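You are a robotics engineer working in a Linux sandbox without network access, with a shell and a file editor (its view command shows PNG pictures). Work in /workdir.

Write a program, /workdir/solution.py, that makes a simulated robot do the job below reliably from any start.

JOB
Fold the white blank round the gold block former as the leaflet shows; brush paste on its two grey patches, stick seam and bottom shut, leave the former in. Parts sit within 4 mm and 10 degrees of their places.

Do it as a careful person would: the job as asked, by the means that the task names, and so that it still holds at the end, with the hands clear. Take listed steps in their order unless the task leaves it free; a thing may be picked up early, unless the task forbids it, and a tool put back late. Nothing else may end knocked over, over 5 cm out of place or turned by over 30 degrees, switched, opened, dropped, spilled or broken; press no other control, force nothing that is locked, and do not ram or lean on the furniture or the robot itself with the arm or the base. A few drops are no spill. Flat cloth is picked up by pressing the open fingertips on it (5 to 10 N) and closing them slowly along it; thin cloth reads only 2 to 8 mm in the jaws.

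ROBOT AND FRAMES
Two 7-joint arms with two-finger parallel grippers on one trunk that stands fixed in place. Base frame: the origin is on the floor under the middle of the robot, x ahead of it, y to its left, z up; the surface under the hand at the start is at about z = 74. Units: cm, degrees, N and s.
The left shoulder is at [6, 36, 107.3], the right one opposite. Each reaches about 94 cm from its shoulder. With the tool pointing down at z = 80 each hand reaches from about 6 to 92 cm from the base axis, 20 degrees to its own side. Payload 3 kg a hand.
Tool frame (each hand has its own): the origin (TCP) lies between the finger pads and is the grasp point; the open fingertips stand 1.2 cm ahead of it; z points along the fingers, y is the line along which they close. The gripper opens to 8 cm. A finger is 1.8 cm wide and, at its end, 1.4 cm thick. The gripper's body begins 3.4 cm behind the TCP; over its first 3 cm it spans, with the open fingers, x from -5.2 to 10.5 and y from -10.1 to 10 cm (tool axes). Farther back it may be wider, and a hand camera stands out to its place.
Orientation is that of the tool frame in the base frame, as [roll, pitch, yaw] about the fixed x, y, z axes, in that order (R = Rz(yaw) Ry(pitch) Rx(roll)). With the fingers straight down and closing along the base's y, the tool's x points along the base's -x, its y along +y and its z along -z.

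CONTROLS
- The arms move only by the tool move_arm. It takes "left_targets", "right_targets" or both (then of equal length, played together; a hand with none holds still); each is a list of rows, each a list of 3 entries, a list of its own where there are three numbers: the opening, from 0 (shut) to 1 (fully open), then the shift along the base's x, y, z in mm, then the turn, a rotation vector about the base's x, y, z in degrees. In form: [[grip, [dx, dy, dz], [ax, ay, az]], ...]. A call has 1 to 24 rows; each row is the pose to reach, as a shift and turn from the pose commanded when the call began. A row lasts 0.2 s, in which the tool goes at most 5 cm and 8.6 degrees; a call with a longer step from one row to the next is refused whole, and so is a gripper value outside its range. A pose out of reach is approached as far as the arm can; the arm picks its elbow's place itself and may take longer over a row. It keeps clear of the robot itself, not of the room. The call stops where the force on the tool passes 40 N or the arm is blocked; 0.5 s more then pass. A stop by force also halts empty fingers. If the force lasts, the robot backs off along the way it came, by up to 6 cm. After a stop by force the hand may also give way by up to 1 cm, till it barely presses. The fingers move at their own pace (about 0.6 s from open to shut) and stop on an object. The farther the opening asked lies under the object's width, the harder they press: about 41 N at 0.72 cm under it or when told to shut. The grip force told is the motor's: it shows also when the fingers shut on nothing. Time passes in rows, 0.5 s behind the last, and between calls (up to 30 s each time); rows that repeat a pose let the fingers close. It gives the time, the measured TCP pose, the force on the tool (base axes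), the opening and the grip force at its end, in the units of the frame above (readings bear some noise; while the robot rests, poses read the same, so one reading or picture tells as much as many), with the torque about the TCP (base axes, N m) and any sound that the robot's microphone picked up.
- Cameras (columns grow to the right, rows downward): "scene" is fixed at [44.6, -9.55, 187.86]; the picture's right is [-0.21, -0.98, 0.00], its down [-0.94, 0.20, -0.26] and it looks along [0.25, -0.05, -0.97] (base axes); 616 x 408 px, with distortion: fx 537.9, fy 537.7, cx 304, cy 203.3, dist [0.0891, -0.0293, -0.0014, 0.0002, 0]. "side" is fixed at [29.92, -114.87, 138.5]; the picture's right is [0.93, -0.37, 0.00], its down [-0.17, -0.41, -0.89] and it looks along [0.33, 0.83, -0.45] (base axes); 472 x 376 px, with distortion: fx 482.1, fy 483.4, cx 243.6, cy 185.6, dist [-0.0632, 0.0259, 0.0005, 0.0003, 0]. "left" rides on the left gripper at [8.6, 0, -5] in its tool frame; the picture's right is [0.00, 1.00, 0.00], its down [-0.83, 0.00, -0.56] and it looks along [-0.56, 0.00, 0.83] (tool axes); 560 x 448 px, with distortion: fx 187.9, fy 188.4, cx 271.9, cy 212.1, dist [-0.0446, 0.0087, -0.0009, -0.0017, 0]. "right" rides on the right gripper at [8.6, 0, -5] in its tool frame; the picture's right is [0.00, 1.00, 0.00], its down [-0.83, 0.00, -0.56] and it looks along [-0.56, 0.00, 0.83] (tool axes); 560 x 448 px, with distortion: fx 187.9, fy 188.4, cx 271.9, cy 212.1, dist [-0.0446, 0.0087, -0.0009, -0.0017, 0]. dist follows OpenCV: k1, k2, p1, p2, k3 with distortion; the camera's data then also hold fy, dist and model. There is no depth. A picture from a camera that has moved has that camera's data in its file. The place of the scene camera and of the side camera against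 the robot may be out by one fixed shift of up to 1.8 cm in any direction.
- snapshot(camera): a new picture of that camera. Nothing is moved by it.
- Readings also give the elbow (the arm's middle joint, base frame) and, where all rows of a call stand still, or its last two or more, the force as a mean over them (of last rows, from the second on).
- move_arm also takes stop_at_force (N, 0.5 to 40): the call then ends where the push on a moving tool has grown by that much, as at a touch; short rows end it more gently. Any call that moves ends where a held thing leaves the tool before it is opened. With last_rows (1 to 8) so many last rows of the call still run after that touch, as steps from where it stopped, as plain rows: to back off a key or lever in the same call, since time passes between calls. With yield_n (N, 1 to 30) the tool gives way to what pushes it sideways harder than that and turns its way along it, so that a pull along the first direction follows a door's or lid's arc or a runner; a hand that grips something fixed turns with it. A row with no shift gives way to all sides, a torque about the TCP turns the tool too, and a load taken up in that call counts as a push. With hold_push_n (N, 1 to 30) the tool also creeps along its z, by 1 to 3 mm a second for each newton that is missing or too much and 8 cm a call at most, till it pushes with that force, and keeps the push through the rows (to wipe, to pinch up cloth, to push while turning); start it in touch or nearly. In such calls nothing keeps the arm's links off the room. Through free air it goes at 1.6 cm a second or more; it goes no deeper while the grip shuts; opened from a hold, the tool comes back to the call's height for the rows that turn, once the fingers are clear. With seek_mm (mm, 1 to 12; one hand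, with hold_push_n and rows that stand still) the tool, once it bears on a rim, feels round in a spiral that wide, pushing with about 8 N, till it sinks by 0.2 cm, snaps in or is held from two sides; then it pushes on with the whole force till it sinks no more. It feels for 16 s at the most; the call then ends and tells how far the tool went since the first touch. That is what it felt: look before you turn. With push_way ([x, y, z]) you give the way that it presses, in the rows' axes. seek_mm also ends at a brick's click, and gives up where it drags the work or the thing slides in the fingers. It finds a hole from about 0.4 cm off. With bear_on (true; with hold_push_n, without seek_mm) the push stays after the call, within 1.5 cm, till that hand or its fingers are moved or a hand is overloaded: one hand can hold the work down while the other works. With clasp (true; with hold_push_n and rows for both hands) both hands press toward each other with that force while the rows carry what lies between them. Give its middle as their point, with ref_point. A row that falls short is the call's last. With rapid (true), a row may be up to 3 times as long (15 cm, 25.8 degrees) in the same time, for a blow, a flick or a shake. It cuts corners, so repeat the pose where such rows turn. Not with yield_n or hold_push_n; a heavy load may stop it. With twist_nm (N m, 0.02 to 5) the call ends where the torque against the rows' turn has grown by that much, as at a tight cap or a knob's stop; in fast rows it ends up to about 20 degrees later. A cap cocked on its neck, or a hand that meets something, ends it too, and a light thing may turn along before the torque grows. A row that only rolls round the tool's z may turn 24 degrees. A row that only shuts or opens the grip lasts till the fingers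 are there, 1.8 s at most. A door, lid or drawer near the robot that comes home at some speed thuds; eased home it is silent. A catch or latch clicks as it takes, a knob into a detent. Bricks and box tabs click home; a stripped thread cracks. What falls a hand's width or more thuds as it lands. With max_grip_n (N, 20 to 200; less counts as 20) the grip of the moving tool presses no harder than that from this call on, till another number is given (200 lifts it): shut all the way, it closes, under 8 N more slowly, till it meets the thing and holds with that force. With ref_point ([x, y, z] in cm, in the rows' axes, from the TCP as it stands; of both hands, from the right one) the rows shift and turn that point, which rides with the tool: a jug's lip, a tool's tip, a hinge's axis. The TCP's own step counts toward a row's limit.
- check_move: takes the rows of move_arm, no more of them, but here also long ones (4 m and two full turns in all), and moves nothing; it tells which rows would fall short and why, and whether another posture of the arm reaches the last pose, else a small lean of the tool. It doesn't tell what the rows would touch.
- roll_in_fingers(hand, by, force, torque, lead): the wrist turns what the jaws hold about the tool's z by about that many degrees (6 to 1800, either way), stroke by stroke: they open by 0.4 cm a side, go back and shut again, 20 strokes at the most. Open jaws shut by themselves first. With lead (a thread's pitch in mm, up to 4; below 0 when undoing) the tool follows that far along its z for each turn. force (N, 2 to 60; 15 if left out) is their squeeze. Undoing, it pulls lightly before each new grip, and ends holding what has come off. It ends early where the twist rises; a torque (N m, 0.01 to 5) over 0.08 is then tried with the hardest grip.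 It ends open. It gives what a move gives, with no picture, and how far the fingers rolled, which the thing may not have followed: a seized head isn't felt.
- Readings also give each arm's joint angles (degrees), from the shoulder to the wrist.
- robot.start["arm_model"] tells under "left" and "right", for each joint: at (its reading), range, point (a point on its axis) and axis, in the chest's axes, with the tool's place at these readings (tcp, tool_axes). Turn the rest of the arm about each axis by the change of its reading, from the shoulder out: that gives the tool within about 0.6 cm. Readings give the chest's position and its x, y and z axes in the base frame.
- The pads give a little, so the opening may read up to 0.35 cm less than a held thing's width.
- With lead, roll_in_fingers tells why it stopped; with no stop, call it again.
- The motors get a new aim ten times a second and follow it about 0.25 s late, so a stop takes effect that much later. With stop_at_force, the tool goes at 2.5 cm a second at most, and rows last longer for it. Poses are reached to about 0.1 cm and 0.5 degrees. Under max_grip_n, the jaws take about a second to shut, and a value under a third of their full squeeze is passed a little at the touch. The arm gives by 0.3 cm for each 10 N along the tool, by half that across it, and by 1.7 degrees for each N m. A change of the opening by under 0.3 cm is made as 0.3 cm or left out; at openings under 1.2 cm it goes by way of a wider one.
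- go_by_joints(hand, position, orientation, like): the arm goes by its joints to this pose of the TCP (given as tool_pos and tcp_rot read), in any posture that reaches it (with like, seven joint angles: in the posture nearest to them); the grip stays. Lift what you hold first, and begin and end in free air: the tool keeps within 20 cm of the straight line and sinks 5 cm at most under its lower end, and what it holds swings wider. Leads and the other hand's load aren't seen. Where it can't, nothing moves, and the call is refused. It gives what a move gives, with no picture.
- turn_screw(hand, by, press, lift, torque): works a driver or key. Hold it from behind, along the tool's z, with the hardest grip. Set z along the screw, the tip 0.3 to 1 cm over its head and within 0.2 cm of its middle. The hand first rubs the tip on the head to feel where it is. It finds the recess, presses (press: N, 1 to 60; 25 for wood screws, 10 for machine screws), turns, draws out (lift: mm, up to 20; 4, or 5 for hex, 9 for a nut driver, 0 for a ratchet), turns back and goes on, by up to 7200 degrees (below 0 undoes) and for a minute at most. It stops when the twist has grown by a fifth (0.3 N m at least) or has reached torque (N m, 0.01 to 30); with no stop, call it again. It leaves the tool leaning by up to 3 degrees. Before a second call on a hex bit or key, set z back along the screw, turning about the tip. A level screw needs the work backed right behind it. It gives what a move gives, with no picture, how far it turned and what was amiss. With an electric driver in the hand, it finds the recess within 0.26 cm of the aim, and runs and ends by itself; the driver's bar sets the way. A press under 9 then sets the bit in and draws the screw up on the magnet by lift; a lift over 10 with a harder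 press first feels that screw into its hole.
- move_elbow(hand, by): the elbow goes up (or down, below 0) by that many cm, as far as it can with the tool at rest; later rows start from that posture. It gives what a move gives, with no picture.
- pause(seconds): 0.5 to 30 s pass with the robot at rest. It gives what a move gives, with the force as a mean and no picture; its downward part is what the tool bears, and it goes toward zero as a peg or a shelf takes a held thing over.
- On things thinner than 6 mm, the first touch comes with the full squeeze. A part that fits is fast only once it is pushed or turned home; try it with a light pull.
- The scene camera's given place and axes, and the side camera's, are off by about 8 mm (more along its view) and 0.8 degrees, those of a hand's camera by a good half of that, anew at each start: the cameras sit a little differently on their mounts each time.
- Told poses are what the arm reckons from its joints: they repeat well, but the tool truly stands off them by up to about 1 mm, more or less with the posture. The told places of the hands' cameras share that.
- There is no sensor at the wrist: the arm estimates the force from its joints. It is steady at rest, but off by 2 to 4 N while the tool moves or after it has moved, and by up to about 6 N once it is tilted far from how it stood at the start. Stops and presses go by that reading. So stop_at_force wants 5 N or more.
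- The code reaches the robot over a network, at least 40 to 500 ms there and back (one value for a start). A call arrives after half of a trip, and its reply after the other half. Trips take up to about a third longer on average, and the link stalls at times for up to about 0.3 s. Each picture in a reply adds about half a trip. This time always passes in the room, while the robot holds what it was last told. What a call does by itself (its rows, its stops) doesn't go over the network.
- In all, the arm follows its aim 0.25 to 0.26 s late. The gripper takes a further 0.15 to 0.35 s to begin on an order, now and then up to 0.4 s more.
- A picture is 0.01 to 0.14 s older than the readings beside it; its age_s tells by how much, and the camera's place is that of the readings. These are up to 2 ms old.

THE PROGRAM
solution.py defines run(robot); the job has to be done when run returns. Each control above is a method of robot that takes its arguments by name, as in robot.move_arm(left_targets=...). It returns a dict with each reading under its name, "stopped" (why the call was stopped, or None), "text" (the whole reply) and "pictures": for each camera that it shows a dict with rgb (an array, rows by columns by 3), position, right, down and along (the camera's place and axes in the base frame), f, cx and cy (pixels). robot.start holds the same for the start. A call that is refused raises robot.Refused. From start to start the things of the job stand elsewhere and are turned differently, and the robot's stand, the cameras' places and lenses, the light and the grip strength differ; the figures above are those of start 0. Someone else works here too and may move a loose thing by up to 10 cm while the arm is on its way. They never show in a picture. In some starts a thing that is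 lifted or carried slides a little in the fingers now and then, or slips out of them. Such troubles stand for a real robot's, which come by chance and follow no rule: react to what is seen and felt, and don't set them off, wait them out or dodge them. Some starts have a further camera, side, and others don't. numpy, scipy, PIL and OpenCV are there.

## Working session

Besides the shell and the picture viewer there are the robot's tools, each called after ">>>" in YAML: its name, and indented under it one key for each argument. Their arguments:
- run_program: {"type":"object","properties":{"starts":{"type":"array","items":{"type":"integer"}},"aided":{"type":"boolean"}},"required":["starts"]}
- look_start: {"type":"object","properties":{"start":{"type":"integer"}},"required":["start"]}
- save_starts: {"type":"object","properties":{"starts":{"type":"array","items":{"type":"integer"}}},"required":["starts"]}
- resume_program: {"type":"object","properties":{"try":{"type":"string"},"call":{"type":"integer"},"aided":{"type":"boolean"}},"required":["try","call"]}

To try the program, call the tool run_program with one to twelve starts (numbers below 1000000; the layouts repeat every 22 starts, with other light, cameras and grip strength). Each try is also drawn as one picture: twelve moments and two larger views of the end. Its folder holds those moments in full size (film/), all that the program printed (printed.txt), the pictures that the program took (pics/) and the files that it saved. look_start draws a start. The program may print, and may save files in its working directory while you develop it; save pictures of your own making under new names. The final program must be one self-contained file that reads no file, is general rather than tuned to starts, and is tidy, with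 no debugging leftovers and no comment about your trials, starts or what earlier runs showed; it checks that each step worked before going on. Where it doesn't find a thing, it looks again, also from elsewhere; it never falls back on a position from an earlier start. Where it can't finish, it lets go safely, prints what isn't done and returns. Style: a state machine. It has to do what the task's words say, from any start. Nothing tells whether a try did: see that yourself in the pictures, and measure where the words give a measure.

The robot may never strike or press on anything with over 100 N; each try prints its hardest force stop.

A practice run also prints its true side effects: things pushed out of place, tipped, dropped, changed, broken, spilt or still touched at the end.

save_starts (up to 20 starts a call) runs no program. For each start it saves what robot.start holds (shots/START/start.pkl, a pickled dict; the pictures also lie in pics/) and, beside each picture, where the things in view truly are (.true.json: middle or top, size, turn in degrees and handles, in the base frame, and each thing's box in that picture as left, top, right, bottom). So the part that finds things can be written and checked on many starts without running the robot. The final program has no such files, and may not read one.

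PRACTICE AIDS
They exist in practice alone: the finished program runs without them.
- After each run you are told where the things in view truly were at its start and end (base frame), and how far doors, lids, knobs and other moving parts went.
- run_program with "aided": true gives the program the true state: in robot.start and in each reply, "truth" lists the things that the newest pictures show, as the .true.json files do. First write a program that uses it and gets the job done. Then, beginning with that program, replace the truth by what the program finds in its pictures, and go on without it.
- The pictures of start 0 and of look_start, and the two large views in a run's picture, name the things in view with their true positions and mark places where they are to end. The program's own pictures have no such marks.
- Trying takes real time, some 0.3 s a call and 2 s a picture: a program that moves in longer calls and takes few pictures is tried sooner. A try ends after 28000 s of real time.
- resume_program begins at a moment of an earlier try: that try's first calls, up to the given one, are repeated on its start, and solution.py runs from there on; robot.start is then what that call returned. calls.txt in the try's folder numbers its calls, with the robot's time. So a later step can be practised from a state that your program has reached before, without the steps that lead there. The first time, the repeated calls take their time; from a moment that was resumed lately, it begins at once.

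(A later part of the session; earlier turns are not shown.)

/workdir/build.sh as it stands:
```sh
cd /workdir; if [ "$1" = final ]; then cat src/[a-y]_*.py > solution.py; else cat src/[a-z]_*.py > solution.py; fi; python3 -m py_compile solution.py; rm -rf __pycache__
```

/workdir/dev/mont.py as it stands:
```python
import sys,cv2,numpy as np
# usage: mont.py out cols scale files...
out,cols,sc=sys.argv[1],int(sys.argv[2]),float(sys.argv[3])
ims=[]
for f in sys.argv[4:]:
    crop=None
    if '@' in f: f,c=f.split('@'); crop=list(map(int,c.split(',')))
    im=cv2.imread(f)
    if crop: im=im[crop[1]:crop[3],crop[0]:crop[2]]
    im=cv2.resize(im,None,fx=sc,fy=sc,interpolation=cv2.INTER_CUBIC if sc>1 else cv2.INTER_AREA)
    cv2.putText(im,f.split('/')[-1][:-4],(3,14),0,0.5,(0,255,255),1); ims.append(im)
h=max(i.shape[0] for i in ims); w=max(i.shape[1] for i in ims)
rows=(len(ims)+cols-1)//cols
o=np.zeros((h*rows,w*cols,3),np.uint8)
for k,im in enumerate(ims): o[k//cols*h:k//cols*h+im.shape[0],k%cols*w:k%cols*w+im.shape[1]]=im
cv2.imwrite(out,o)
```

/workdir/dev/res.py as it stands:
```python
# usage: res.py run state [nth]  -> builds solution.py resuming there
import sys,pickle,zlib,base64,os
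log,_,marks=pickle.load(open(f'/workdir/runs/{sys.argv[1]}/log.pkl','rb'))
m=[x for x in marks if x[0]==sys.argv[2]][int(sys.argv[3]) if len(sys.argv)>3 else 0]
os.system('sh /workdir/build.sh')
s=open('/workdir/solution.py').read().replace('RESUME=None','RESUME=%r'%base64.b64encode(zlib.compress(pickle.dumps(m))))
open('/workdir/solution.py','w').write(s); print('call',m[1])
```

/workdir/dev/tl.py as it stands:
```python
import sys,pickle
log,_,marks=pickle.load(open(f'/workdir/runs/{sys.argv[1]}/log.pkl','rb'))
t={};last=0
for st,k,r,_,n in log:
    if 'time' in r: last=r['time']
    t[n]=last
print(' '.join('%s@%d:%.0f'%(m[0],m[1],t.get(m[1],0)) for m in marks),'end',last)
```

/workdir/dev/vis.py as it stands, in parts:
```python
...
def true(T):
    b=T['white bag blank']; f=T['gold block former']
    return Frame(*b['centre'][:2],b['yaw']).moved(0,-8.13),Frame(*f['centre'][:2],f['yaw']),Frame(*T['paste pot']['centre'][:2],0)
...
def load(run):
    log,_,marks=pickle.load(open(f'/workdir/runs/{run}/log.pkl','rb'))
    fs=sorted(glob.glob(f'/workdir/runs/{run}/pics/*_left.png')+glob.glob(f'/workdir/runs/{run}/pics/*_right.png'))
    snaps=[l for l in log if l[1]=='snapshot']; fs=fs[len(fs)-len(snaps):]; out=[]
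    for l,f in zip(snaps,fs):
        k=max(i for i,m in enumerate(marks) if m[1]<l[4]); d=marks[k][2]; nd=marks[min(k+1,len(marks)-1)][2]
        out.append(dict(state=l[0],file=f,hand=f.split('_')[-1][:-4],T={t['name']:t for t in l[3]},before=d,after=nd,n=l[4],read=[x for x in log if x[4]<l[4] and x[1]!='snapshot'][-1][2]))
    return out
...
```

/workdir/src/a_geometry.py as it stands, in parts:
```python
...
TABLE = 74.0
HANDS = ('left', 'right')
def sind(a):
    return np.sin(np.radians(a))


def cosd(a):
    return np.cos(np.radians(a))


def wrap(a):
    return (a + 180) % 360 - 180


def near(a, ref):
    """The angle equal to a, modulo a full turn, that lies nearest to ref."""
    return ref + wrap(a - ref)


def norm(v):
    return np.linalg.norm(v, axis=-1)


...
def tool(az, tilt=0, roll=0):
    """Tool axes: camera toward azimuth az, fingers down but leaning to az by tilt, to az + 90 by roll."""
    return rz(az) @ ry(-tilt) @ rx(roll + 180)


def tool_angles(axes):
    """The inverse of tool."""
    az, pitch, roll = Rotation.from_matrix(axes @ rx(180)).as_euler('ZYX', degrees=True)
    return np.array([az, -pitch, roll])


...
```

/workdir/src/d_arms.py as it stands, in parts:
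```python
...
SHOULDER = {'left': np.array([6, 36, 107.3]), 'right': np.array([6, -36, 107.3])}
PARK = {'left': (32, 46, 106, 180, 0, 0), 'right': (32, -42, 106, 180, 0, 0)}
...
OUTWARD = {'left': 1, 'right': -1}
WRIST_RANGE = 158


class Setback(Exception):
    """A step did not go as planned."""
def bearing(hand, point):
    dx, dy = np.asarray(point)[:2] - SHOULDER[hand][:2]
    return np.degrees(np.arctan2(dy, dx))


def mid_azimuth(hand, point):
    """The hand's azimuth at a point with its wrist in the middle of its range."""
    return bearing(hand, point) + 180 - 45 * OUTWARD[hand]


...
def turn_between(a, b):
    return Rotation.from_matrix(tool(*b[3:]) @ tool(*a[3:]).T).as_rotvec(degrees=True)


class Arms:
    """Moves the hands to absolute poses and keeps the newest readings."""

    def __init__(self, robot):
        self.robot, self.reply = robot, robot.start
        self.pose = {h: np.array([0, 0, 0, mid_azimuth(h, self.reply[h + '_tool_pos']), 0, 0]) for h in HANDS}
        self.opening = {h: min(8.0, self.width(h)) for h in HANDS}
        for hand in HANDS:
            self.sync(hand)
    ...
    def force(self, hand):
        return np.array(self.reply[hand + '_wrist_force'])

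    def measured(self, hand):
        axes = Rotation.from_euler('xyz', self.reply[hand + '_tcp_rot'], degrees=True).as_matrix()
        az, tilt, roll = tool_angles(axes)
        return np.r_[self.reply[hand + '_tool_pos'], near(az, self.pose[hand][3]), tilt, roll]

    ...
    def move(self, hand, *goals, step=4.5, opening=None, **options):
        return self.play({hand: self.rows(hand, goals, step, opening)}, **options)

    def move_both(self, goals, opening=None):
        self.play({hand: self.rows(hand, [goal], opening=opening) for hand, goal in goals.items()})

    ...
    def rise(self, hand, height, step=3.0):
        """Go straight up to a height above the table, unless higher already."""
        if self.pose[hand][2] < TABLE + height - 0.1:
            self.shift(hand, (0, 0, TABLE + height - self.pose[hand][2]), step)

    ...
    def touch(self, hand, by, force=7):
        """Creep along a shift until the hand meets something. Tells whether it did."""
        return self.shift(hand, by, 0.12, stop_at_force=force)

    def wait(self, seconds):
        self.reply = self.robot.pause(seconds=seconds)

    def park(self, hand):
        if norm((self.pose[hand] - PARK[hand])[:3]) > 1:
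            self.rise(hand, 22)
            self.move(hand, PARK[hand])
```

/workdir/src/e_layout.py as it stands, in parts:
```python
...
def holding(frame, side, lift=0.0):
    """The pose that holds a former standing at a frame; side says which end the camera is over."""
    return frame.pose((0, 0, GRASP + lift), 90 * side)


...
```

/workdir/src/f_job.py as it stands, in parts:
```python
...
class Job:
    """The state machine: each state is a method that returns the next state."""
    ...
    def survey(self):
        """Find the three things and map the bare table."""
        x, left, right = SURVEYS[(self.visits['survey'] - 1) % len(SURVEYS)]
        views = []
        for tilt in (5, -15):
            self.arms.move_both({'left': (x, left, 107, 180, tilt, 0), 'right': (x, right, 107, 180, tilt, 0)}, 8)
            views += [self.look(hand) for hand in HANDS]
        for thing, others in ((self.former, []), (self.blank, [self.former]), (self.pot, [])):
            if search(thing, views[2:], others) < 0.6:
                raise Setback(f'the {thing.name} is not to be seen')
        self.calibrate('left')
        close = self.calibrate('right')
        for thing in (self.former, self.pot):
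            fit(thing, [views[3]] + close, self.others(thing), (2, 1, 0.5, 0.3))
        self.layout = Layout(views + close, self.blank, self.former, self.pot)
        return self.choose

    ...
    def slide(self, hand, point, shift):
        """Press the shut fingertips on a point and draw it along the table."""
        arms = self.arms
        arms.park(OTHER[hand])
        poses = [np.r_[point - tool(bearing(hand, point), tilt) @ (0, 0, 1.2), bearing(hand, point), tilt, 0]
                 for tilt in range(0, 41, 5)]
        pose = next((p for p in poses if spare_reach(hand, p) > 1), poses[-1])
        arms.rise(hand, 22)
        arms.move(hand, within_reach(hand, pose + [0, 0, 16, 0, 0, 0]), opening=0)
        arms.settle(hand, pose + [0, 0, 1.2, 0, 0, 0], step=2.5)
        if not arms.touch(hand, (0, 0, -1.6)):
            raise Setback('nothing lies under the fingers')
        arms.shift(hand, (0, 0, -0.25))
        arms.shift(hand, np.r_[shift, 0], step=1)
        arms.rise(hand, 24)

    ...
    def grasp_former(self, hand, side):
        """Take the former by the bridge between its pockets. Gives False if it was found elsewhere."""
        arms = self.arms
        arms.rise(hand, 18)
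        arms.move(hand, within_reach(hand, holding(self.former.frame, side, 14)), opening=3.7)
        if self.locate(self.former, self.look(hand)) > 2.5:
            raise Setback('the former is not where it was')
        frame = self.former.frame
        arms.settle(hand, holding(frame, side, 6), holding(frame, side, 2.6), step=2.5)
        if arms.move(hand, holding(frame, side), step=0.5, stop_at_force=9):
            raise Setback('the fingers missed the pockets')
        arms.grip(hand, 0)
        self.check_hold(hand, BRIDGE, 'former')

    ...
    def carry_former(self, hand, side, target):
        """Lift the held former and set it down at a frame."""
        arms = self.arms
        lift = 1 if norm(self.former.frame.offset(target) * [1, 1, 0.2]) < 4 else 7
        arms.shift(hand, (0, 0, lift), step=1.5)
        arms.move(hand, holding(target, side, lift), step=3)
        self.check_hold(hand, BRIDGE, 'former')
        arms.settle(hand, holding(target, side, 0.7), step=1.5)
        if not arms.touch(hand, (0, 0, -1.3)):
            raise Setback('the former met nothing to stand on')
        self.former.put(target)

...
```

```bash
cd /workdir; cat dev/sites.py; cat dev/kin.py | head -60; python3 - <<'E'
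import json,glob
for s in range(22):
    T={}
    for f in glob.glob(f'shots/{s}/pics/*.true.json'):
        d=json.load(open(f)); d=d if isinstance(d,list) else d.get('things',d)
        for t in d: T[t['name']+str(round(t['centre'][1]))]=t
    o=[]
    for t in T.values():
        n=t['name']
        if n.startswith(('white bag','gold','paste pot brush')): continue
        c=t['centre']; sz=t.get('size',[0,0,0])
        if -35<c[1]<40 and c[0]<80 or n=='paste pot': o.append('%s(%.0f,%.0f|%.0fx%.0fx%.0f@%.0f)'%(n[:12],c[0],c[1],*sz,t['yaw']))
    print(s,' '.join(o))
E
```

```text
import sys,pickle,glob; sys.path.insert(0,'/workdir')
from solution import *
for run in sys.argv[1:]:
    log,_,marks=pickle.load(open(f'/workdir/runs/{run}/log.pkl','rb'))
    d=marks[1][2]; L=Layout.__new__(Layout); L.pot=Thing('p',pot_model,BLUE); L.pot.state=d['things'][2][0]
    L.table,L.room=d['layout'][0].astype(float),d['layout'][1].astype(float)
    s=min([Frame(x, y, FOLD_YAW) for x in range(48, 63) for y in range(-14, 11)],key=L.site_cost)
    print(run,'old',np.array(d['layout'][2]),'new',s.xy,np.array([L.clearance(s,HANDS_AREA),L.clearance(s,WRISTS_AREA),L.support(s,BACK_RIM)]+[spare_reach(h,tucking(s,h,4,-1)) for h in HANDS]),L.pot.state[:2])
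import numpy as np
from scipy.spatial.transform import Rotation as Rot
def rodr(a,t):
    K=np.array([[0,-a[2],a[1]],[a[2],0,-a[0]],[-a[1],a[0],0]])
    return np.eye(3)+np.sin(t)*K+(1-np.cos(t))*K@K
class Chain:
    def __init__(s,start,h):
        m=start['arm_model'][h]; s.at=np.array(m['at']); s.rng=np.array(m['range'])
        o=np.array(start['chest position']); s.pt=np.array(m['point'])+o
        s.ax=np.array(m['axis']); s.ax/=np.linalg.norm(s.ax,axis=1)[:,None]
        s.tcp=np.array(m['tcp'])+o; s.R=Rot.from_matrix(np.array(m['tool_axes']).T).as_matrix()
    def fk(s,q):
        R=np.eye(3); t=np.zeros(3); P=[];A=[]
        for i in range(7):
            P.append(R@s.pt[i]+t); A.append(R@s.ax[i])
            r=rodr(s.ax[i],np.radians(q[i]-s.at[i])); t=R@(s.pt[i]-r@s.pt[i])+t; R=R@r
        return R@s.tcp+t,R@s.R,np.array(P),np.array(A)
    def ik(s,p,R,q0,n=60,null=0.0):
        q=np.array(q0,float); mid=s.rng.mean(1); half=(s.rng[:,1]-s.rng[:,0])/2
        for k in range(n):
            t,Rt,P,A=s.fk(q)
            e=np.r_[p-t,20*Rot.from_matrix(R@Rt.T).as_rotvec()]
            if np.linalg.norm(e)<0.02 and (not null or k>n*0.7): break
            J=np.vstack([np.cross(A,t-P).T,20*A.T])
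            Ji=J.T@np.linalg.inv(J@J.T+0.5*np.eye(6))
            dq=np.degrees(Ji@e)
            if null and k<n*0.7:
                g=-((q-mid)/half)**5*null; dq+=g-Ji@(J@g)
            dq*=min(1,15/np.abs(dq).max()); q=np.clip(q+dq,s.rng[:,0]+1,s.rng[:,1]-1)
        t,Rt,P,A=s.fk(q)
        e=np.r_[p-t,20*Rot.from_matrix(R@Rt.T).as_rotvec()]
        return q,np.linalg.norm(e),np.minimum(q-s.rng[:,0],s.rng[:,1]-q).min()
0 press board(66,29|21x11x2@-90)
1 paste pot(53,-35|6x6x6@-69) wing nut(75,39|5x2x2@0)
2 press board(66,34|21x11x2@-90) paste pot(80,-49|6x6x6@-96) blue banded (80,26|5x10x2@-90)
3 paste pot(75,-38|6x6x6@-57)
4 press board(71,34|21x11x2@-90) paste pot(75,-50|6x6x6@-74)
5 paste pot(61,-48|6x6x6@-104) blue banded (80,26|5x10x2@-90) press board(66,34|21x11x2@-90) red banded b(80,34|5x10x2@-90)
6 paste pot(64,-47|6x6x6@-66) blue banded (74,31|5x10x2@-90) press board(61,39|21x11x2@-90) red banded b(74,39|5x10x2@-90)
7 paste pot(85,-28|6x6x6@-87)
8 blue banded (70,31|5x10x2@-90) red banded b(70,39|5x10x2@-90) wing nut(80,29|5x2x2@0) press board(56,39|21x11x2@-90) wing nut(80,36|5x2x2@0) parts rail(80,39|25x4x2@-90)
9 paste pot(57,-38|6x6x6@-104) blue banded (70,31|5x10x2@-90) press board(56,39|21x11x2@-90) wing nut(80,29|5x2x2@0)
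10 paste pot(76,-31|6x6x6@-116)
11 paste pot(64,-37|6x6x6@-103)
12 blue banded (74,36|5x10x2@-90) paste pot(70,-39|6x6x6@-115)
13 wing nut(75,24|5x2x2@0) blue banded (64,26|5x10x2@-90) paste pot(54,-50|6x6x6@-118) wing nut(75,31|5x2x2@0) red banded b(64,34|5x10x2@-90) parts rail(75,34|25x4x2@-90)
14 blue banded (74,21|5x10x2@-90) press board(61,29|21x11x2@-90) red banded b(74,29|5x10x2@-90) green banded(74,37|5x10x2@-90)
15 paste pot(73,-33|6x6x6@-97) blue banded (80,36|5x10x2@-90)
16 paste pot(58,-31|6x6x6@-61) blue banded (70,36|5x10x2@-90) wing nut(80,34|5x2x2@0)
17 paste pot(64,-42|6x6x6@-106) press board(66,39|21x11x2@-90) blue banded (80,31|5x10x2@-90)
18 press board(66,39|21x11x2@-90) blue banded (80,31|5x10x2@-90) red banded b(80,39|5x10x2@-90) paste pot(77,-44|6x6x6@-114)
19 paste pot(58,-47|6x6x6@-58) blue banded (64,26|5x10x2@-90) wing nut(75,24|5x2x2@0) press board(51,34|21x11x2@-90) red banded b(64,34|5x10x2@-90)
20 paste pot(62,-55|6x6x6@-79) press board(66,29|21x11x2@-90) blue banded (80,21|5x10x2@-90)
21 paste pot(74,-39|6x6x6@-71)
```

```bash
cd /workdir; python3 dev/tl.py 042_start15; cat > src/x_test.py <<'E'

_ft=Job.fold_tucks
def fold_tucks(self):
    for _ in range(6): self.arms.wait(30)
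    return _ft(self)
Job.fold_tucks=fold_tucks
E
python3 dev/res.py 042_start15 fold_tucks
```

```text
survey@0:0 choose@22:41 relay@22:41 survey@32:66 choose@54:110 relay@54:110 choose@68:141 seat@68:141 choose@88:185 seat@88:185 choose@103:208 take_brush@103:208 stroke@111:221 dip@122:241 stroke@126:251 dip@137:268 fold_wall@145:282 fold_front@156:316 press_seam@164:350 fold_tucks@180:383 fold_inner@210:459 fold_outer@219:479 press_bottom@223:489 inspect@237:525 end 538.4
call 180
```

>>> resume_program:
  try: "042_start15"
  call: 180
  aided: true

```text
start 15: the program ran to its end; ended at 716 s after 66 calls; force stops 0; side effects: none; picture: runs/043_start15/film.png
truly, at the start (base frame, cm): white bag blank middle [70.3, -13.5, 74.0], turned -159.0 degrees; gold block former middle [76.3, 16.2, 76.6], turned 94.0 degrees; white bag blank front middle [55.9, -19.1, 75.4], turned to 8.1 degrees (shut 90.0, open 0.0); paste pot brush middle [73.3, -32.8, 80.8], turned -97.0 degrees; white bag blank inner bottom flap middle [52.5, -10.0, 76.0], turned to 21.5 degrees (shut 90.0, open 0.0); white bag blank right side middle [63.1, -16.4, 74.2], turned to 3.6 degrees (shut 90.0, open 0.0); paste pot middle [73.3, -32.8, 77.1], turned -97.0 degrees; white bag blank right tuck middle [59.8, -7.6, 74.8], turned to 24.0 degrees (shut 90.0, open 0.0); press board middle [65.8, 44.2, 74.8], turned -90.0 degrees; blue banded bundle middle [79.5, 36.2, 75.1], turned -90.0 degrees; white bag blank outer bottom flap middle [66.8, -4.3, 74.9], turned to 25.5 degrees (shut 90.0, open 0.0)
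truly, at the end (base frame, cm): white bag blank middle [48.5, 0.8, 74.0], turned 89.0 degrees; gold block former middle [46.3, 0.8, 76.7], turned 89.0 degrees; white bag blank left tuck middle [56.9, -3.0, 76.8], turned to 66.7 degrees (shut 90.0, open 0.0); white bag blank seam flap middle [48.0, -2.8, 79.5], turned to 89.8 degrees (shut 90.0, open 0.0); white bag blank inner bottom flap middle [57.6, 0.6, 78.2], turned to 52.7 degrees (shut 90.0, open 0.0); white bag blank left side middle [48.3, -4.1, 76.8], turned to 90.0 degrees (shut 90.0, open 0.0); white bag blank front middle [48.5, 0.9, 79.7], turned to 90.0 degrees (shut 90.0, open 0.0); white bag blank outer bottom flap middle [58.0, 0.6, 75.4], turned to 45.9 degrees (shut 90.0, open 0.0); white bag blank right tuck middle [57.1, 4.3, 76.8], turned to 66.3 degrees (shut 90.0, open 0.0); white bag blank right side middle [48.5, 5.8, 76.9], turned to 90.2 degrees (shut 90.0, open 0.0); paste pot brush middle [73.4, -32.7, 80.8], turned -95.0 degrees; paste pot middle [73.4, -32.7, 77.1], turned -97.0 degrees; leaflet middle [98.0, -14.4, 87.3], turned -95.0 degrees
truly, parts that move: white bag blank front turns from 90 (shut) to 0 (open) degrees: 8.1 at the start, 7.8 to 90.3 on the way, 90 at the end; white bag blank inner bottom flap turns from 90 (shut) to 0 (open) degrees: 21.5 at the start, 21.5 to 90 on the way, 52.7 at the end; white bag blank right side turns from 90 (shut) to 0 (open) degrees: 3.6 at the start, 2.1 to 91.3 on the way, 90.2 at the end; white bag blank right tuck turns from 90 (shut) to 0 (open) degrees: 24 at the start, 24 to 101.2 on the way, 66.3 at the end; white bag blank outer bottom flap turns from 90 (shut) to 0 (open) degrees: 25.5 at the start, 18.9 to 90.6 on the way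, 45.9 at the end; white bag blank left tuck turns from 90 (shut) to 0 (open) degrees: 24 at the start, 24 to 102.3 on the way, 66.7 at the end; white bag blank left side turns from 90 (shut) to 0 (open) degrees: 11 at the start, 11 to 91 on the way, 90 at the end; white bag blank seam flap turns from 90 (shut) to 0 (open) degrees: 22 at the start, 22 to 91 on the way, 89.8 at the end
   check ('right_tuck', 'left_tuck') 90
fold_tucks t=642 err[ 0.04 -0.34 -0.14] FinW[-0.05 11.03  0.  ] lt=59 rt=59
   check ('inner',) 78
fold_inner t=662 err[ 0.04 -0.44 -0.14] FinW[-0.05 10.93  0.  ] ibf=73 lt=81 rt=80
   push 20.76
   check ('outer',) 46
inspect: the outer crease stands at 46 degrees only
inspect t=715 err[ 0.05  0.   -0.67] FinW[-0.04 10.33  0.  ]
```

```bash
cd /workdir; rm src/x_test.py; cat dev/lg.py; python3 - <<'E'
import pickle,numpy as np
for run in ('042_start15','042_start14'):
    log,am,marks=pickle.load(open(f'runs/{run}/log.pkl','rb'))
    t0=0;o={}
    for st,k,r,T,n in log:
        if 'time' in r:
            o.setdefault(st,[]).append('%s%.1f'%({'move_arm':'','snapshot':'S','pause':'P'}[k],r['time']-t0)); t0=r['time']
        else: o.setdefault(st,[]).append('S')
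    for st in ('dip','fold_wall','fold_front','press_seam','fold_tucks','fold_inner','fold_outer','press_bottom'): print(st,' '.join(o.get(st,[])))
    print()
print(am['left']['range'], am['right']['range'])
E
```

```text
import sys,pickle,numpy as np
np.set_printoptions(precision=1,suppress=True,linewidth=220)
log,_,marks=pickle.load(open(f'/workdir/runs/{sys.argv[1]}/log.pkl','rb'))
for st,k,r,T,n in log:
    if st in sys.argv[2].split(',') and 'time' in r:
        o='%d %s %.0f '%(n,k[:4],r['time'])
        for h in ('left','right'):
            if len(sys.argv)>3 and h not in sys.argv[3]: continue
            o+='| %s %s '%(np.array(r[h+'_tool_pos']),np.array(r[h+'_wrist_force']))
            if len(sys.argv)>3: o+=str(np.array(r[h+'_joint angles']).round().astype(int))
        print(o,(r.get('stopped') or '')[:20])
dip 4.7 2.2 S 3.6 3.9 2.0 S 2.6 2.1 1.9 S 2.0
fold_wall 2.7 S 1.9 4.1 1.7 1.9 4.9 2.6 P10.9 3.4 S
fold_front 4.8 2.1 1.6 5.7 3.1 4.6 P8.9 2.9
press_seam 1.7 1.1 1.2 3.6 1.1 P4.8 1.7 1.2 1.3 3.7 1.0 P4.9 1.7 2.7 1.5 S
fold_tucks 3.3 2.4 1.3 3.9 1.2 1.8 1.3 4.1 P6.8 2.3 1.8 2.0 2.3 2.3 2.7 1.8 1.3 4.1 1.0 1.9 1.3 4.1 P6.9 2.3 1.8 3.8 1.7 1.7 S 2.0
fold_inner 3.9 3.7 1.0 1.3 3.7 1.8 1.7 3.2 S
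fold_outer 2.7 2.0 1.2 4.3
press_bottom 1.5 1.9 3.8 2.0 1.5 2.5 2.7 2.1 1.1 P10.9 1.5 1.7 1.3 1.5

dip 3.6 1.8 S 2.1 3.3 1.8 S 2.1 1.9 1.5 S 1.5
fold_wall 2.3 S 1.4 3.8 1.5 1.8 1.7 4.6 2.5 P10.7 3.2 S
fold_front 4.4 1.8 1.5 1.0 5.5 2.9 4.4 P8.7 2.7
press_seam 1.4 1.0 1.1 3.5 0.8 P4.7 1.4 1.0 1.1 3.2 0.8 P4.7 1.5 1.6 1.3 S
fold_tucks 2.7 1.5 1.1 3.7 0.9 1.7 3.8 P6.7 2.0 1.7 1.5 1.2 1.9 2.3 1.2 1.1 3.4 0.9 1.6 1.1 3.9 P6.7 2.0 1.7 3.7 1.6 1.5 S 1.5
fold_inner 3.7 3.5 0.8 1.1 3.5 1.8 1.5 2.9 S
fold_outer 2.1 1.7 1.1 4.0
press_bottom 1.3 1.6 4.2

[[-164.0, 164.0], [-99.0, 99.0], [-164.0, 164.0], [6.0, 174.0], [-164.0, 164.0], [-33.0, 179.0], [-209.0, 119.0]] [[-164.0, 164.0], [-99.0, 99.0], [-164.0, 164.0], [6.0, 174.0], [-164.0, 164.0], [-33.0, 179.0], [-209.0, 119.0]]
```

```bash
cd /workdir; python3 - <<'E'
import pickle,numpy as np
np.set_printoptions(precision=0,suppress=True,linewidth=220)
for run in ('042_start22','042_start14','042_start15','040_start26'):
    log,am,marks=pickle.load(open(f'runs/{run}/log.pkl','rb'))
    last=None
    print(run)
    for i,(st,k,r,T,n) in enumerate(log):
        if 'time' in r:
            if last and last[0]!=st or i==len(log)-1:
                s,q=last if i<len(log)-1 else (st,r)
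                if s in('survey','seat','dip','fold_front','fold_tucks','fold_outer','press_bottom'): print(' %-12s'%s,*[np.array(q[h+k]) for h in('left','right') for k in('_tool_pos','_elbow')],np.array(q['right_joint angles']))
            last=(st,r)
E
tail -3 runs/042_start22/printed.txt; tail -2 runs/042_start14/printed.txt
```

```text
042_start22
 survey       [ 32.  46. 106.] [-14.  35. 133.] [ 64. -27. 101.] [ 19. -34. 137.] [  2.  10.   7. 115.  -2.  55. -79.]
 seat         [ 32.  46. 106.] [-14.  34. 133.] [ 46. -11.  98.] [ 12. -36. 140.] [ 72.  -8. -39. 140.  -7.  46.  37.]
 dip          [ 32.  46. 106.] [-14.  34. 133.] [ 80. -52.  84.] [ 37. -31. 117.] [ 20.  62. -43.  75.  28.  52.  65.]
 dip          [ 32.  46. 106.] [-14.  34. 133.] [ 79. -40.  96.] [ 32. -25. 124.] [ 36.  50. -50.  80.  23.  62.  72.]
 fold_front   [ 50. -14.  81.] [ 29.  22. 126.] [ 47. -26.  81.] [ 27. -30. 132.] [ 29.  28. -34. 140.  83.  77.  16.]
 fold_tucks   [58.  1. 86.] [ 28.  28. 130.] [ 38. -14.  80.] [ 18. -27. 136.] [ 50.  13. -25. 156. 113.  45.   5.]
 fold_outer   [52. -7. 80.] [ 31.  27. 126.] [ 56. -16.  77.] [ 29. -22. 125.] [ 40.  43. -27. 107.  48.  70.  18.]
042_start14
 survey       [ 32.  46. 106.] [-16.  42. 131.] [ 58. -21. 101.] [ 15. -34. 139.] [  6.   3.  10. 125.  -1.  53. -76.]
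 seat         [ 32.  46. 106.] [-16.  42. 131.] [ 42. -11.  98.] [  3. -27. 139.] [ -22.  -19.   57.  145.   22.   48. -160.]
 dip          [ 32.  46. 106.] [-16.  42. 131.] [ 67. -56.  84.] [ 33. -22. 120.] [-139.  -60.  118.  108.   53.   46.   41.]
 dip          [ 32.  46. 106.] [-16.  42. 131.] [ 66. -44.  96.] [ 24. -16. 126.] [-115.  -52.  101.  114.   44.   57.   53.]
 fold_front   [ 47. -14.  81.] [ 24.  18. 128.] [ 43. -26.  81.] [ 25. -23. 130.] [-129.  -36.  125.  146.   92.   88.   13.]
 fold_tucks   [55. -0. 86.] [ 25.  24. 131.] [ 35. -14.  81.] [  9. -17. 134.] [-76. -28. 110. 163. 124.  62.  13.]
 fold_outer   [50. -8. 80.] [ 27.  22. 128.] [ 53. -16.  77.] [ 25. -13. 122.] [-116.  -54.  126.  112.   68.   83.    9.]
 press_bottom [37. -4. 87.] [ 20.  27. 135.] [ 53. -16.  77.] [ 25. -13. 122.] [-116.  -54.  126.  112.   68.   83.    9.]
042_start15
 survey       [ 32.  46. 106.] [-15.  41. 132.] [ 66. -14. 101.] [ 24. -32. 134.] [  4.  20.  18. 102.  -8.  59. -70.]
 survey       [ 32.  46. 106.] [-16.  49. 128.] [ 66. -14. 101.] [ 25. -35. 134.] [-13.  24.  38. 101. -17.  61. -64.]
 seat         [ 32.  46. 106.] [-16.  52. 126.] [46.  1. 98.] [ 19. -34. 137.] [-26.  15.  70. 126. -18.  50.  56.]
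 dip          [ 32.  46. 106.] [-16.  52. 126.] [ 73. -33.  84.] [ 33. -38. 126.] [ -9.  41.  17.  96. -34.  50. 112.]
 dip          [ 32.  46. 106.] [-16.  52. 126.] [ 72. -21.  96.] [ 30. -34. 130.] [ -2.  33.  22.  90. -30.  65. 117.]
 fold_front   [51. -2. 81.] [ 20.  16. 129.] [ 47. -15.  81.] [ 27. -58. 120.] [-61.  60.  66. 146.  35.  12.  47.]
 fold_tucks   [58. 12. 86.] [ 21.  21. 132.] [38. -2. 80.] [ 35. -46. 117.] [-34.  66.  66. 154.  21. -33.  68.]
 fold_outer   [53.  4. 80.] [ 24.  18. 127.] [56. -4. 77.] [ 36. -38. 120.] [-15.  56.  44. 101.  -8.  54.  63.]
 press_bottom [33.  1. 88.] [ 10.  28. 138.] [60. -4. 80.] [ 36. -37. 120.] [-13.  56.  44.  93.  -7.  61.  63.]
040_start26
 survey       [ 32.  46. 106.] [-15.  41. 131.] [ 71. -18. 101.] [ 27. -33. 132.] [  1.  27.  18.  92.  -9.  63. -72.]
 seat         [ 32.  46. 106.] [-16.  48. 128.] [46. -6. 98.] [ 12. -31. 139.] [ -3.  -1.  40. 134.   1.  47.  36.]
 dip          [ 32.  46. 106.] [-16.  49. 128.] [ 75. -49.  84.] [ 33. -42. 125.] [-16.  43.   9.  91. -30.  46.  96.]
 dip          [ 32.  46. 106.] [-16.  48. 128.] [ 74. -37.  96.] [ 29. -38. 131.] [ -9.  30.  14.  94. -26.  59. 101.]
 fold_front   [51. -9. 81.] [ 22.  16. 128.] [ 48. -21.  81.] [ 26. -49. 130.] [-48.  35.  48. 142.  65.  39.  25.]
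 fold_tucks   [59.  5. 86.] [ 23.  21. 131.] [39. -8. 81.] [ 25. -36. 134.] [-20.  26.  52. 146. 124.  20. -11.]
 fold_outer   [54. -3. 80.] [ 26.  19. 127.] [ 57. -11.  77.] [ 34. -37. 123.] [-11.  47.  32. 106.   6.  54.  49.]
 press_bottom [33. -5. 88.] [ 11.  24. 137.] [ 61. -11.  80.] [ 34. -37. 123.] [-10.  48.  31.  97.   6.  62.  50.]
   push 22.5
   TEXT 201 ['left hand out of reach, approached as far as the arm can: row 2 (row 2: the arm would meet the other arm; short by 1.9 cm and 0.0 degrees)
inspect: the move ended early: it fell short
   TEXT 179 ['left hand out of reach, approached as far as the arm can: row 13 (row 13: the arm would meet the other arm; short by 1.3 cm and 8.0 degree
press_bottom: the move ended early: it fell short
```

```bash
cd /workdir; cat > src/x_test.py <<'E'

def test(self):
    a=self.arms
    a.park('right')
    for opening in (0,8):
      for tilt in (50,60,70):
        a.move('left',(45,8,92,-90,tilt,0),opening=opening)
        a.move('left',(45,8,79.5,-90,tilt,0),step=2)
        a.touch('left',(0,0,-5.5))
        z=a.measured('left')[2]-74
        print(opening,tilt,'z',round(z,2),'box',round(5.2*sind(tilt)-3.4*cosd(tilt),2),'tip',round(.9*sind(tilt)+1.2*cosd(tilt),2),a.force('left'),a.reply['left_wrist_torque'])
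        a.rise('left',10)
    a.move('left',(45,18,98,-90,45,0))
    for like in ([-20,20,0,130,90,45,45],[20,20,0,130,90,45,45]):
        t=a.reply['time']
        r=self.robot.go_by_joints(hand='left',position=a.reply['left_tool_pos'],orientation=a.reply['left_tcp_rot'],like=like)
        print(a.reply['left_joint angles'],r['left_joint angles'],r['left_elbow'],r['time']-t); a.reply=r
    t=r['time']; r=self.robot.move_elbow(hand='left',by=30); print(r['left_joint angles'],r['left_elbow'],r['time']-t)
Job.survey=test
E
sh build.sh
```

```text
(no output)
```

>>> run_program:
  starts: [7]
  aided: true

```text
start 7: the program ran to its end; ended at 75 s after 33 calls; force stops 0; side effects: none; picture: runs/044_start7/film.png
truly, at the start (base frame, cm): white bag blank middle [64.8, -5.6, 74.0], turned -100.0 degrees; gold block former middle [61.9, 23.2, 76.6], turned -103.0 degrees; white bag blank front middle [62.1, -20.8, 75.4], turned to 8.1 degrees (shut 90.0, open 0.0); paste pot brush middle [85.4, -28.5, 80.8], turned -87.0 degrees; white bag blank right side middle [63.6, -13.3, 74.2], turned to 3.6 degrees (shut 90.0, open 0.0); white bag blank left tuck middle [57.1, 3.5, 75.2], turned to 24.0 degrees (shut 90.0, open 0.0); white bag blank inner bottom flap middle [52.6, -19.0, 76.0], turned to 21.5 degrees (shut 90.0, open 0.0); white bag blank seam flap middle [67.3, 5.7, 75.9], turned to 22.0 degrees (shut 90.0, open 0.0); white bag blank right tuck middle [54.4, -11.6, 74.8], turned to 24.0 degrees (shut 90.0, open 0.0); paste pot middle [85.4, -28.5, 77.1], turned -87.0 degrees; white bag blank outer bottom flap middle [55.1, -3.9, 74.9], turned to 25.5 degrees (shut 90.0, open 0.0); white bag blank left side middle [66.3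, 1.9, 74.6], turned to 11.0 degrees (shut 90.0, open 0.0); press board middle [65.8, 49.2, 74.8], turned -90.0 degrees; blue banded bundle middle [79.5, 41.2, 75.1], turned -90.0 degrees; leaflet middle [97.9, 1.7, 87.3], turned -104.0 degrees
truly, at the end (base frame, cm): white bag blank middle [64.8, -5.6, 74.0], turned -100.0 degrees; gold block former middle [61.9, 23.2, 76.6], turned -103.0 degrees; white bag blank left tuck middle [57.1, 3.5, 75.2], turned to 24.0 degrees (shut 90.0, open 0.0); white bag blank outer bottom flap middle [55.1, -3.9, 74.9], turned to 25.5 degrees (shut 90.0, open 0.0); white bag blank seam flap middle [67.3, 5.7, 75.9], turned to 22.0 degrees (shut 90.0, open 0.0); white bag blank left side middle [66.3, 1.9, 74.6], turned to 11.0 degrees (shut 90.0, open 0.0); white bag blank right tuck middle [54.4, -11.6, 74.8], turned to 24.0 degrees (shut 90.0, open 0.0); white bag blank inner bottom flap middle [52.6, -19.0, 76.0], turned to 21.5 degrees (shut 90.0, open 0.0); white bag blank right side middle [63.6, -13.3, 74.2], turned to 3.6 degrees (shut 90.0, open 0.0); press board middle [65.8, 49.2, 74.8], turned -90.0 degrees
truly, parts that move: white bag blank front turns from 90 (shut) to 0 (open) degrees: 8.1 at the start, 8.1 to 8.1 on the way, 8.1 at the end; white bag blank right side turns from 90 (shut) to 0 (open) degrees: 3.6 at the start, 3.6 to 3.6 on the way, 3.6 at the end; white bag blank left tuck turns from 90 (shut) to 0 (open) degrees: 24 at the start, 24 to 24 on the way, 24 at the end; white bag blank inner bottom flap turns from 90 (shut) to 0 (open) degrees: 21.5 at the start, 21.5 to 21.5 on the way, 21.5 at the end; white bag blank seam flap turns from 90 (shut) to 0 (open) degrees: 22 at the start, 22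 to 22 on the way, 22 at the end; white bag blank right tuck turns from 90 (shut) to 0 (open) degrees: 24 at the start, 24 to 24 on the way, 24 at the end; white bag blank outer bottom flap turns from 90 (shut) to 0 (open) degrees: 25.5 at the start, 25.5 to 25.5 on the way, 25.5 at the end; white bag blank left side turns from 90 (shut) to 0 (open) degrees: 11 at the start, 11 to 11 on the way, 11 at the end
0 50 z 1.45 box 1.8 tip 1.46 [0.8 1.7 1.9] [-0.17, 0.06, 0.09]
0 60 z 2.21 box 2.8 tip 1.38 [1.4 0.4 3.5] [0.1, -0.04, 0.18]
0 70 z 3.31 box 3.72 tip 1.26 [ 0.2 -1.   3.8] [0.01, 0.24, 0.28]
8 50 z 1.48 box 1.8 tip 1.46 [0.9 1.3 2. ] [-0.18, 0.13, 0.02]
8 60 z 2.22 box 2.8 tip 1.38 [-0.7  0.1  3.6] [0.1, 0.11, 0.24]
8 70 z 3.32 box 3.72 tip 1.26 [2.4 0.5 3. ] [-0.18, -0.08, -0.25]
[1.2, -12.8, 10.8, 151.8, 65.5, 52.4, 54.1] [4.6, -12.7, 7.4, 151.9, 64.9, 51.9, 54.3] [7.01, 34.82, 139.9] 0.8999999999999915
[4.6, -12.7, 7.4, 151.9, 64.9, 51.9, 54.3] [13.0, -12.6, -0.7, 152.1, 63.6, 50.3, 55.0] [7.11, 35.81, 139.9] 1.0
[13.0, -12.6, -0.7, 152.1, 63.6, 50.4, 55.0] [7.11, 35.81, 139.9] 0.9000000000000057
```

```bash
cd /workdir; rm src/x_test.py; python3 - <<'E'
import pickle,numpy as np,glob
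seen=set()
for f in sorted(glob.glob('runs/*/log.pkl')):
    try: d=pickle.load(open(f,'rb'))
    except Exception as e: continue
    log=d[0]; last={}; seen.add(f.split('start')[1].split('/')[0])
    for e in log:
        st,k,r,T=e[:4]
        for t in T or []:
            n=t['name']
            if n in('white bag blank','gold block former','paste pot','leaflet','press board'):
                c=np.array(t['centre'])
                if n in last and np.linalg.norm(c-last[n][0])>1.5 and (n in('paste pot','leaflet','press board') or st not in('seat','relay','slide_blank','slide_former') or (n=='white bag blank' and st in('relay','slide_former'))): print(f[5:-8],n,last[n][1],'->',st,(c-last[n][0]).round(1))
                last[n]=(c,st)
print(sorted(map(int,seen)))
E
```

```text
028_start6 gold block former fold_outer -> fold_outer [3.3 0.1 0.1]
029_start23 gold block former fold_inner -> inspect [3.  0.1 0. ]
029_start24 gold block former fold_inner -> inspect [2.7 0.  0. ]
029_start25 gold block former fold_inner -> inspect [2.6 0.  0. ]
029_start7 gold block former fold_inner -> inspect [3.  0.1 0. ]
037_start1 gold block former press_seam -> fold_tucks [-1.8  0.1  0. ]
037_start1 gold block former fold_inner -> inspect [ 2.4 -0.1  0. ]
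037_start26 gold block former press_seam -> fold_tucks [-2.2  0.   0. ]
038_start1 gold block former fold_tucks -> fold_tucks [-1.7  0.1  0. ]
039_start1 gold block former fold_tucks -> fold_tucks [-1.7  0.   0. ]
[0, 1, 4, 6, 7, 11, 14, 15, 21, 22, 23, 24, 25, 26]
```

```bash
cd /workdir; cp -r src bak/src_042; python3 - <<'E'
s=open('src/d_arms.py').read()
head=s[:s.index('class Arms:')]
head=head.replace("WRIST_RANGE = 158\n","WRIST_RANGE = 158\nROW = 0.2\nUP = np.eye(6)[2]\n")
body='''class Path:
    """The rows that one hand is to play: poses, each with an opening."""

    def __init__(self, hand, pose, opening):
        self.hand, self.pose, self.opening, self.rows = hand, pose, opening, []

    def to(self, *goals, step=4.5, opening=None):
        """Go on through poses (or points) in rows of at most `step` cm and 8 degrees."""
        self.opening = self.opening if opening is None else opening
        for goal in goals:
            goal = np.r_[goal, self.pose[len(goal):]]
            middle = mid_azimuth(self.hand, goal) + OUTWARD[self.hand] * max(goal[4], 0) / 2
            goal[3] = near(goal[3], self.pose[3] if abs(wrap(goal[3] - self.pose[3])) < 15 else middle)
            way = goal - self.pose
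            turn = np.hypot(abs(way[3]) + abs(way[5]), way[4])
            n = max(1, int(np.ceil(max(norm(way[:3]) / step, turn / 8) - 1e-6)))
            self.rows += [(self.pose + way * i / n, self.opening) for i in range(1, n + 1)]
            self.pose = goal
        return self

    def by(self, shift, step=3.0):
        return self.to(self.pose[:3] + shift, step=step)

    def rise(self, height, step=3.0):
        """Go straight up to a height above the table, unless higher already."""
        return self.by((0, 0, max(0, TABLE + height - self.pose[2])), step)

    def stay(self, seconds=ROW, opening=None):
        return self.to(*[self.pose] * round(seconds / ROW), opening=opening)

    def after(self, other):
        """Stand still until another path has been played as far as it goes now."""
        return self.stay(ROW * (len(other.rows) - len(self.rows)))


class Arms:
    """Moves the hands to absolute poses and keeps the newest readings."""

    def __init__(self, robot):
        self.robot, self.reply = robot, robot.start
        self.pose = {h: np.array([0, 0, 0, mid_azimuth(h, self.reply[h + '_tool_pos']), 0, 0]) for h in HANDS}
        self.opening = {h: min(8.0, self.width(h)) for h in HANDS}
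        for hand in HANDS:
            self.sync(hand)

    @property
    def time(self):
        return self.reply['time']

    def width(self, hand):
        return self.reply[hand + '_width']

    def force(self, hand):
        return np.array(self.reply[hand + '_wrist_force'])

    def measured(self, hand):
        axes = Rotation.from_euler('xyz', self.reply[hand + '_tcp_rot'], degrees=True).as_matrix()
        az, tilt, roll = tool_angles(axes)
        return np.r_[self.reply[hand + '_tool_pos'], near(az, self.pose[hand][3]), tilt, roll]

    def error(self, hand):
        """How far a hand stands off its commanded pose, in cm and in degrees."""
        measured = self.measured(hand)
        return np.array([norm((measured - self.pose[hand])[:3]), norm(turn_between(measured, self.pose[hand]))])

    def sync(self, hand):
        self.pose[hand] = self.measured(hand)

    def path(self, hand):
        return Path(hand, self.pose[hand], self.opening[hand])

    def play(self, *paths, **options):
        """Play paths together. Tells whether a stop at a touch, if asked for, ended them."""
        total, done = max(len(path.rows) for path in paths), 0
        plan = {path.hand: path.stay(ROW * (total - len(path.rows))).rows for path in paths}
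        while done < total:
            n = min(24, total - done)
            while any(abs(pose - self.pose[hand])[3:].sum() > 150
                      for hand, rows in plan.items() for pose, _ in rows[done:done + n]):
                n -= 1
            targets = {hand + '_targets': [[opening / 8, ((pose - self.pose[hand])[:3] * 10).tolist(),
                                            turn_between(self.pose[hand], pose).tolist()]
                                           for pose, opening in rows[done:done + n]]
                       for hand, rows in plan.items()}
            self.reply = self.robot.move_arm(**targets, **options)
            done += n
            for hand, rows in plan.items():
                self.pose[hand], self.opening[hand] = rows[done - 1]
            stopped = self.reply['stopped']
            if stopped or any((self.error(hand) > (1.5, 6)).any() for hand in plan):
                for hand in plan:
                    self.sync(hand)
                if stopped and 'stop_at_force' in options and 'left the tool' not in stopped:
                    return True
                raise Setback('the move ended early: ' + (stopped or 'it fell short'))
        return False

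    def settle(self, *paths):
        """Play paths through free air, and take out what the arms are off by at the end."""
        self.play(*paths)
        astray = [path for path in paths if (self.error(path.hand) > (0.07, 0.4)).any()]
        for path in astray:
            self.sync(path.hand)
        if astray:
            self.play(*[self.path(path.hand).to(path.pose).stay() for path in astray])

    def move(self, hand, *goals, step=4.5, opening=None, **options):
        return self.play(self.path(hand).to(*goals, step=step, opening=opening), **options)

    def shift(self, hand, by, step=3.0):
        self.play(self.path(hand).by(by, step))

    def rise(self, hand, height):
        if self.pose[hand][2] < TABLE + height - 0.1:
            self.play(self.path(hand).rise(height))

    def grip(self, hand, opening):
        self.play(self.path(hand).stay(0.8, opening))

    def touch(self, hand, by):
        """Creep along a shift until the hand meets something. Tells whether it did."""
        return self.play(self.path(hand).by(by, 0.12), stop_at_force=7)

    def wait(self, seconds):
        self.reply = self.robot.pause(seconds=seconds)

    def travel(self, hand, pose):
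        """Go to an upright pose, high over the table, and arrive with the elbow up and the wrist unwound."""
        pose, middle = np.array(pose, float), mid_azimuth(hand, pose)
        pose[3] = near(pose[3], middle)
        stretch = norm(pose[:3] - SHOULDER[hand]) - 55
        like = [-OUTWARD[hand] * bearing(hand, pose), 1.4 * stretch, 0, 124 - 1.9 * stretch, 0, 55,
                OUTWARD[hand] * (pose[3] - middle) - 45]
        orientation = Rotation.from_matrix(tool(*pose[3:])).as_euler('xyz', degrees=True)
        try:
            self.reply = self.robot.go_by_joints(hand=hand, position=pose[:3].tolist(), orientation=orientation.tolist(),
                                                 like=[float(angle) for angle in like])
        except self.robot.Refused:
            self.move(hand, pose)
        else:
            self.pose[hand] = pose
            self.sync(hand)

    def park(self, hand):
        if norm((self.pose[hand] - PARK[hand])[:3]) > 1:
            self.play(self.path(hand).rise(22).to(PARK[hand]))
'''
open('src/d_arms.py','w').write(head+body)

s=open('src/f_job.py').read()
s=s.replace("""            self.arms.move_both({'left': (x, left, 107, 180, tilt, 0), 'right': (x, right, 107, 180, tilt, 0)}, 8)
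""","""            self.arms.play(*[self.arms.path(hand).to((x, y, 107, 180, tilt, 0), opening=8)
                             for hand, y in zip(HANDS, (left, right))])
""")
s=s.replace("arms.settle(hand, pose + [0, 0, 1.2, 0, 0, 0], step=2.5)","arms.settle(arms.path(hand).to(pose + 1.2 * UP, step=2.5))")
s=s.replace("pose + [0, 0, 16, 0, 0, 0]","pose + 16 * UP")
s=s.replace("arms.settle(hand, holding(frame, side, 6), holding(frame, side, 2.6), step=2.5)","arms.settle(arms.path(hand).to(holding(frame, side, 6), holding(frame, side, 2.6), step=2.5))")
s=s.replace("arms.settle(hand, holding(target, side, 0.7), step=1.5)","arms.settle(arms.path(hand).to(holding(target, side, 0.7), step=1.5))")
open('src/f_job.py','w').write(s)
E
python3 dev/mont.py /tmp/m.png 3 0.9 runs/040_start1/pics/05[0-8]_right.png runs/040_start1/pics/06[14]_right.png
```

```text
(no output)
```

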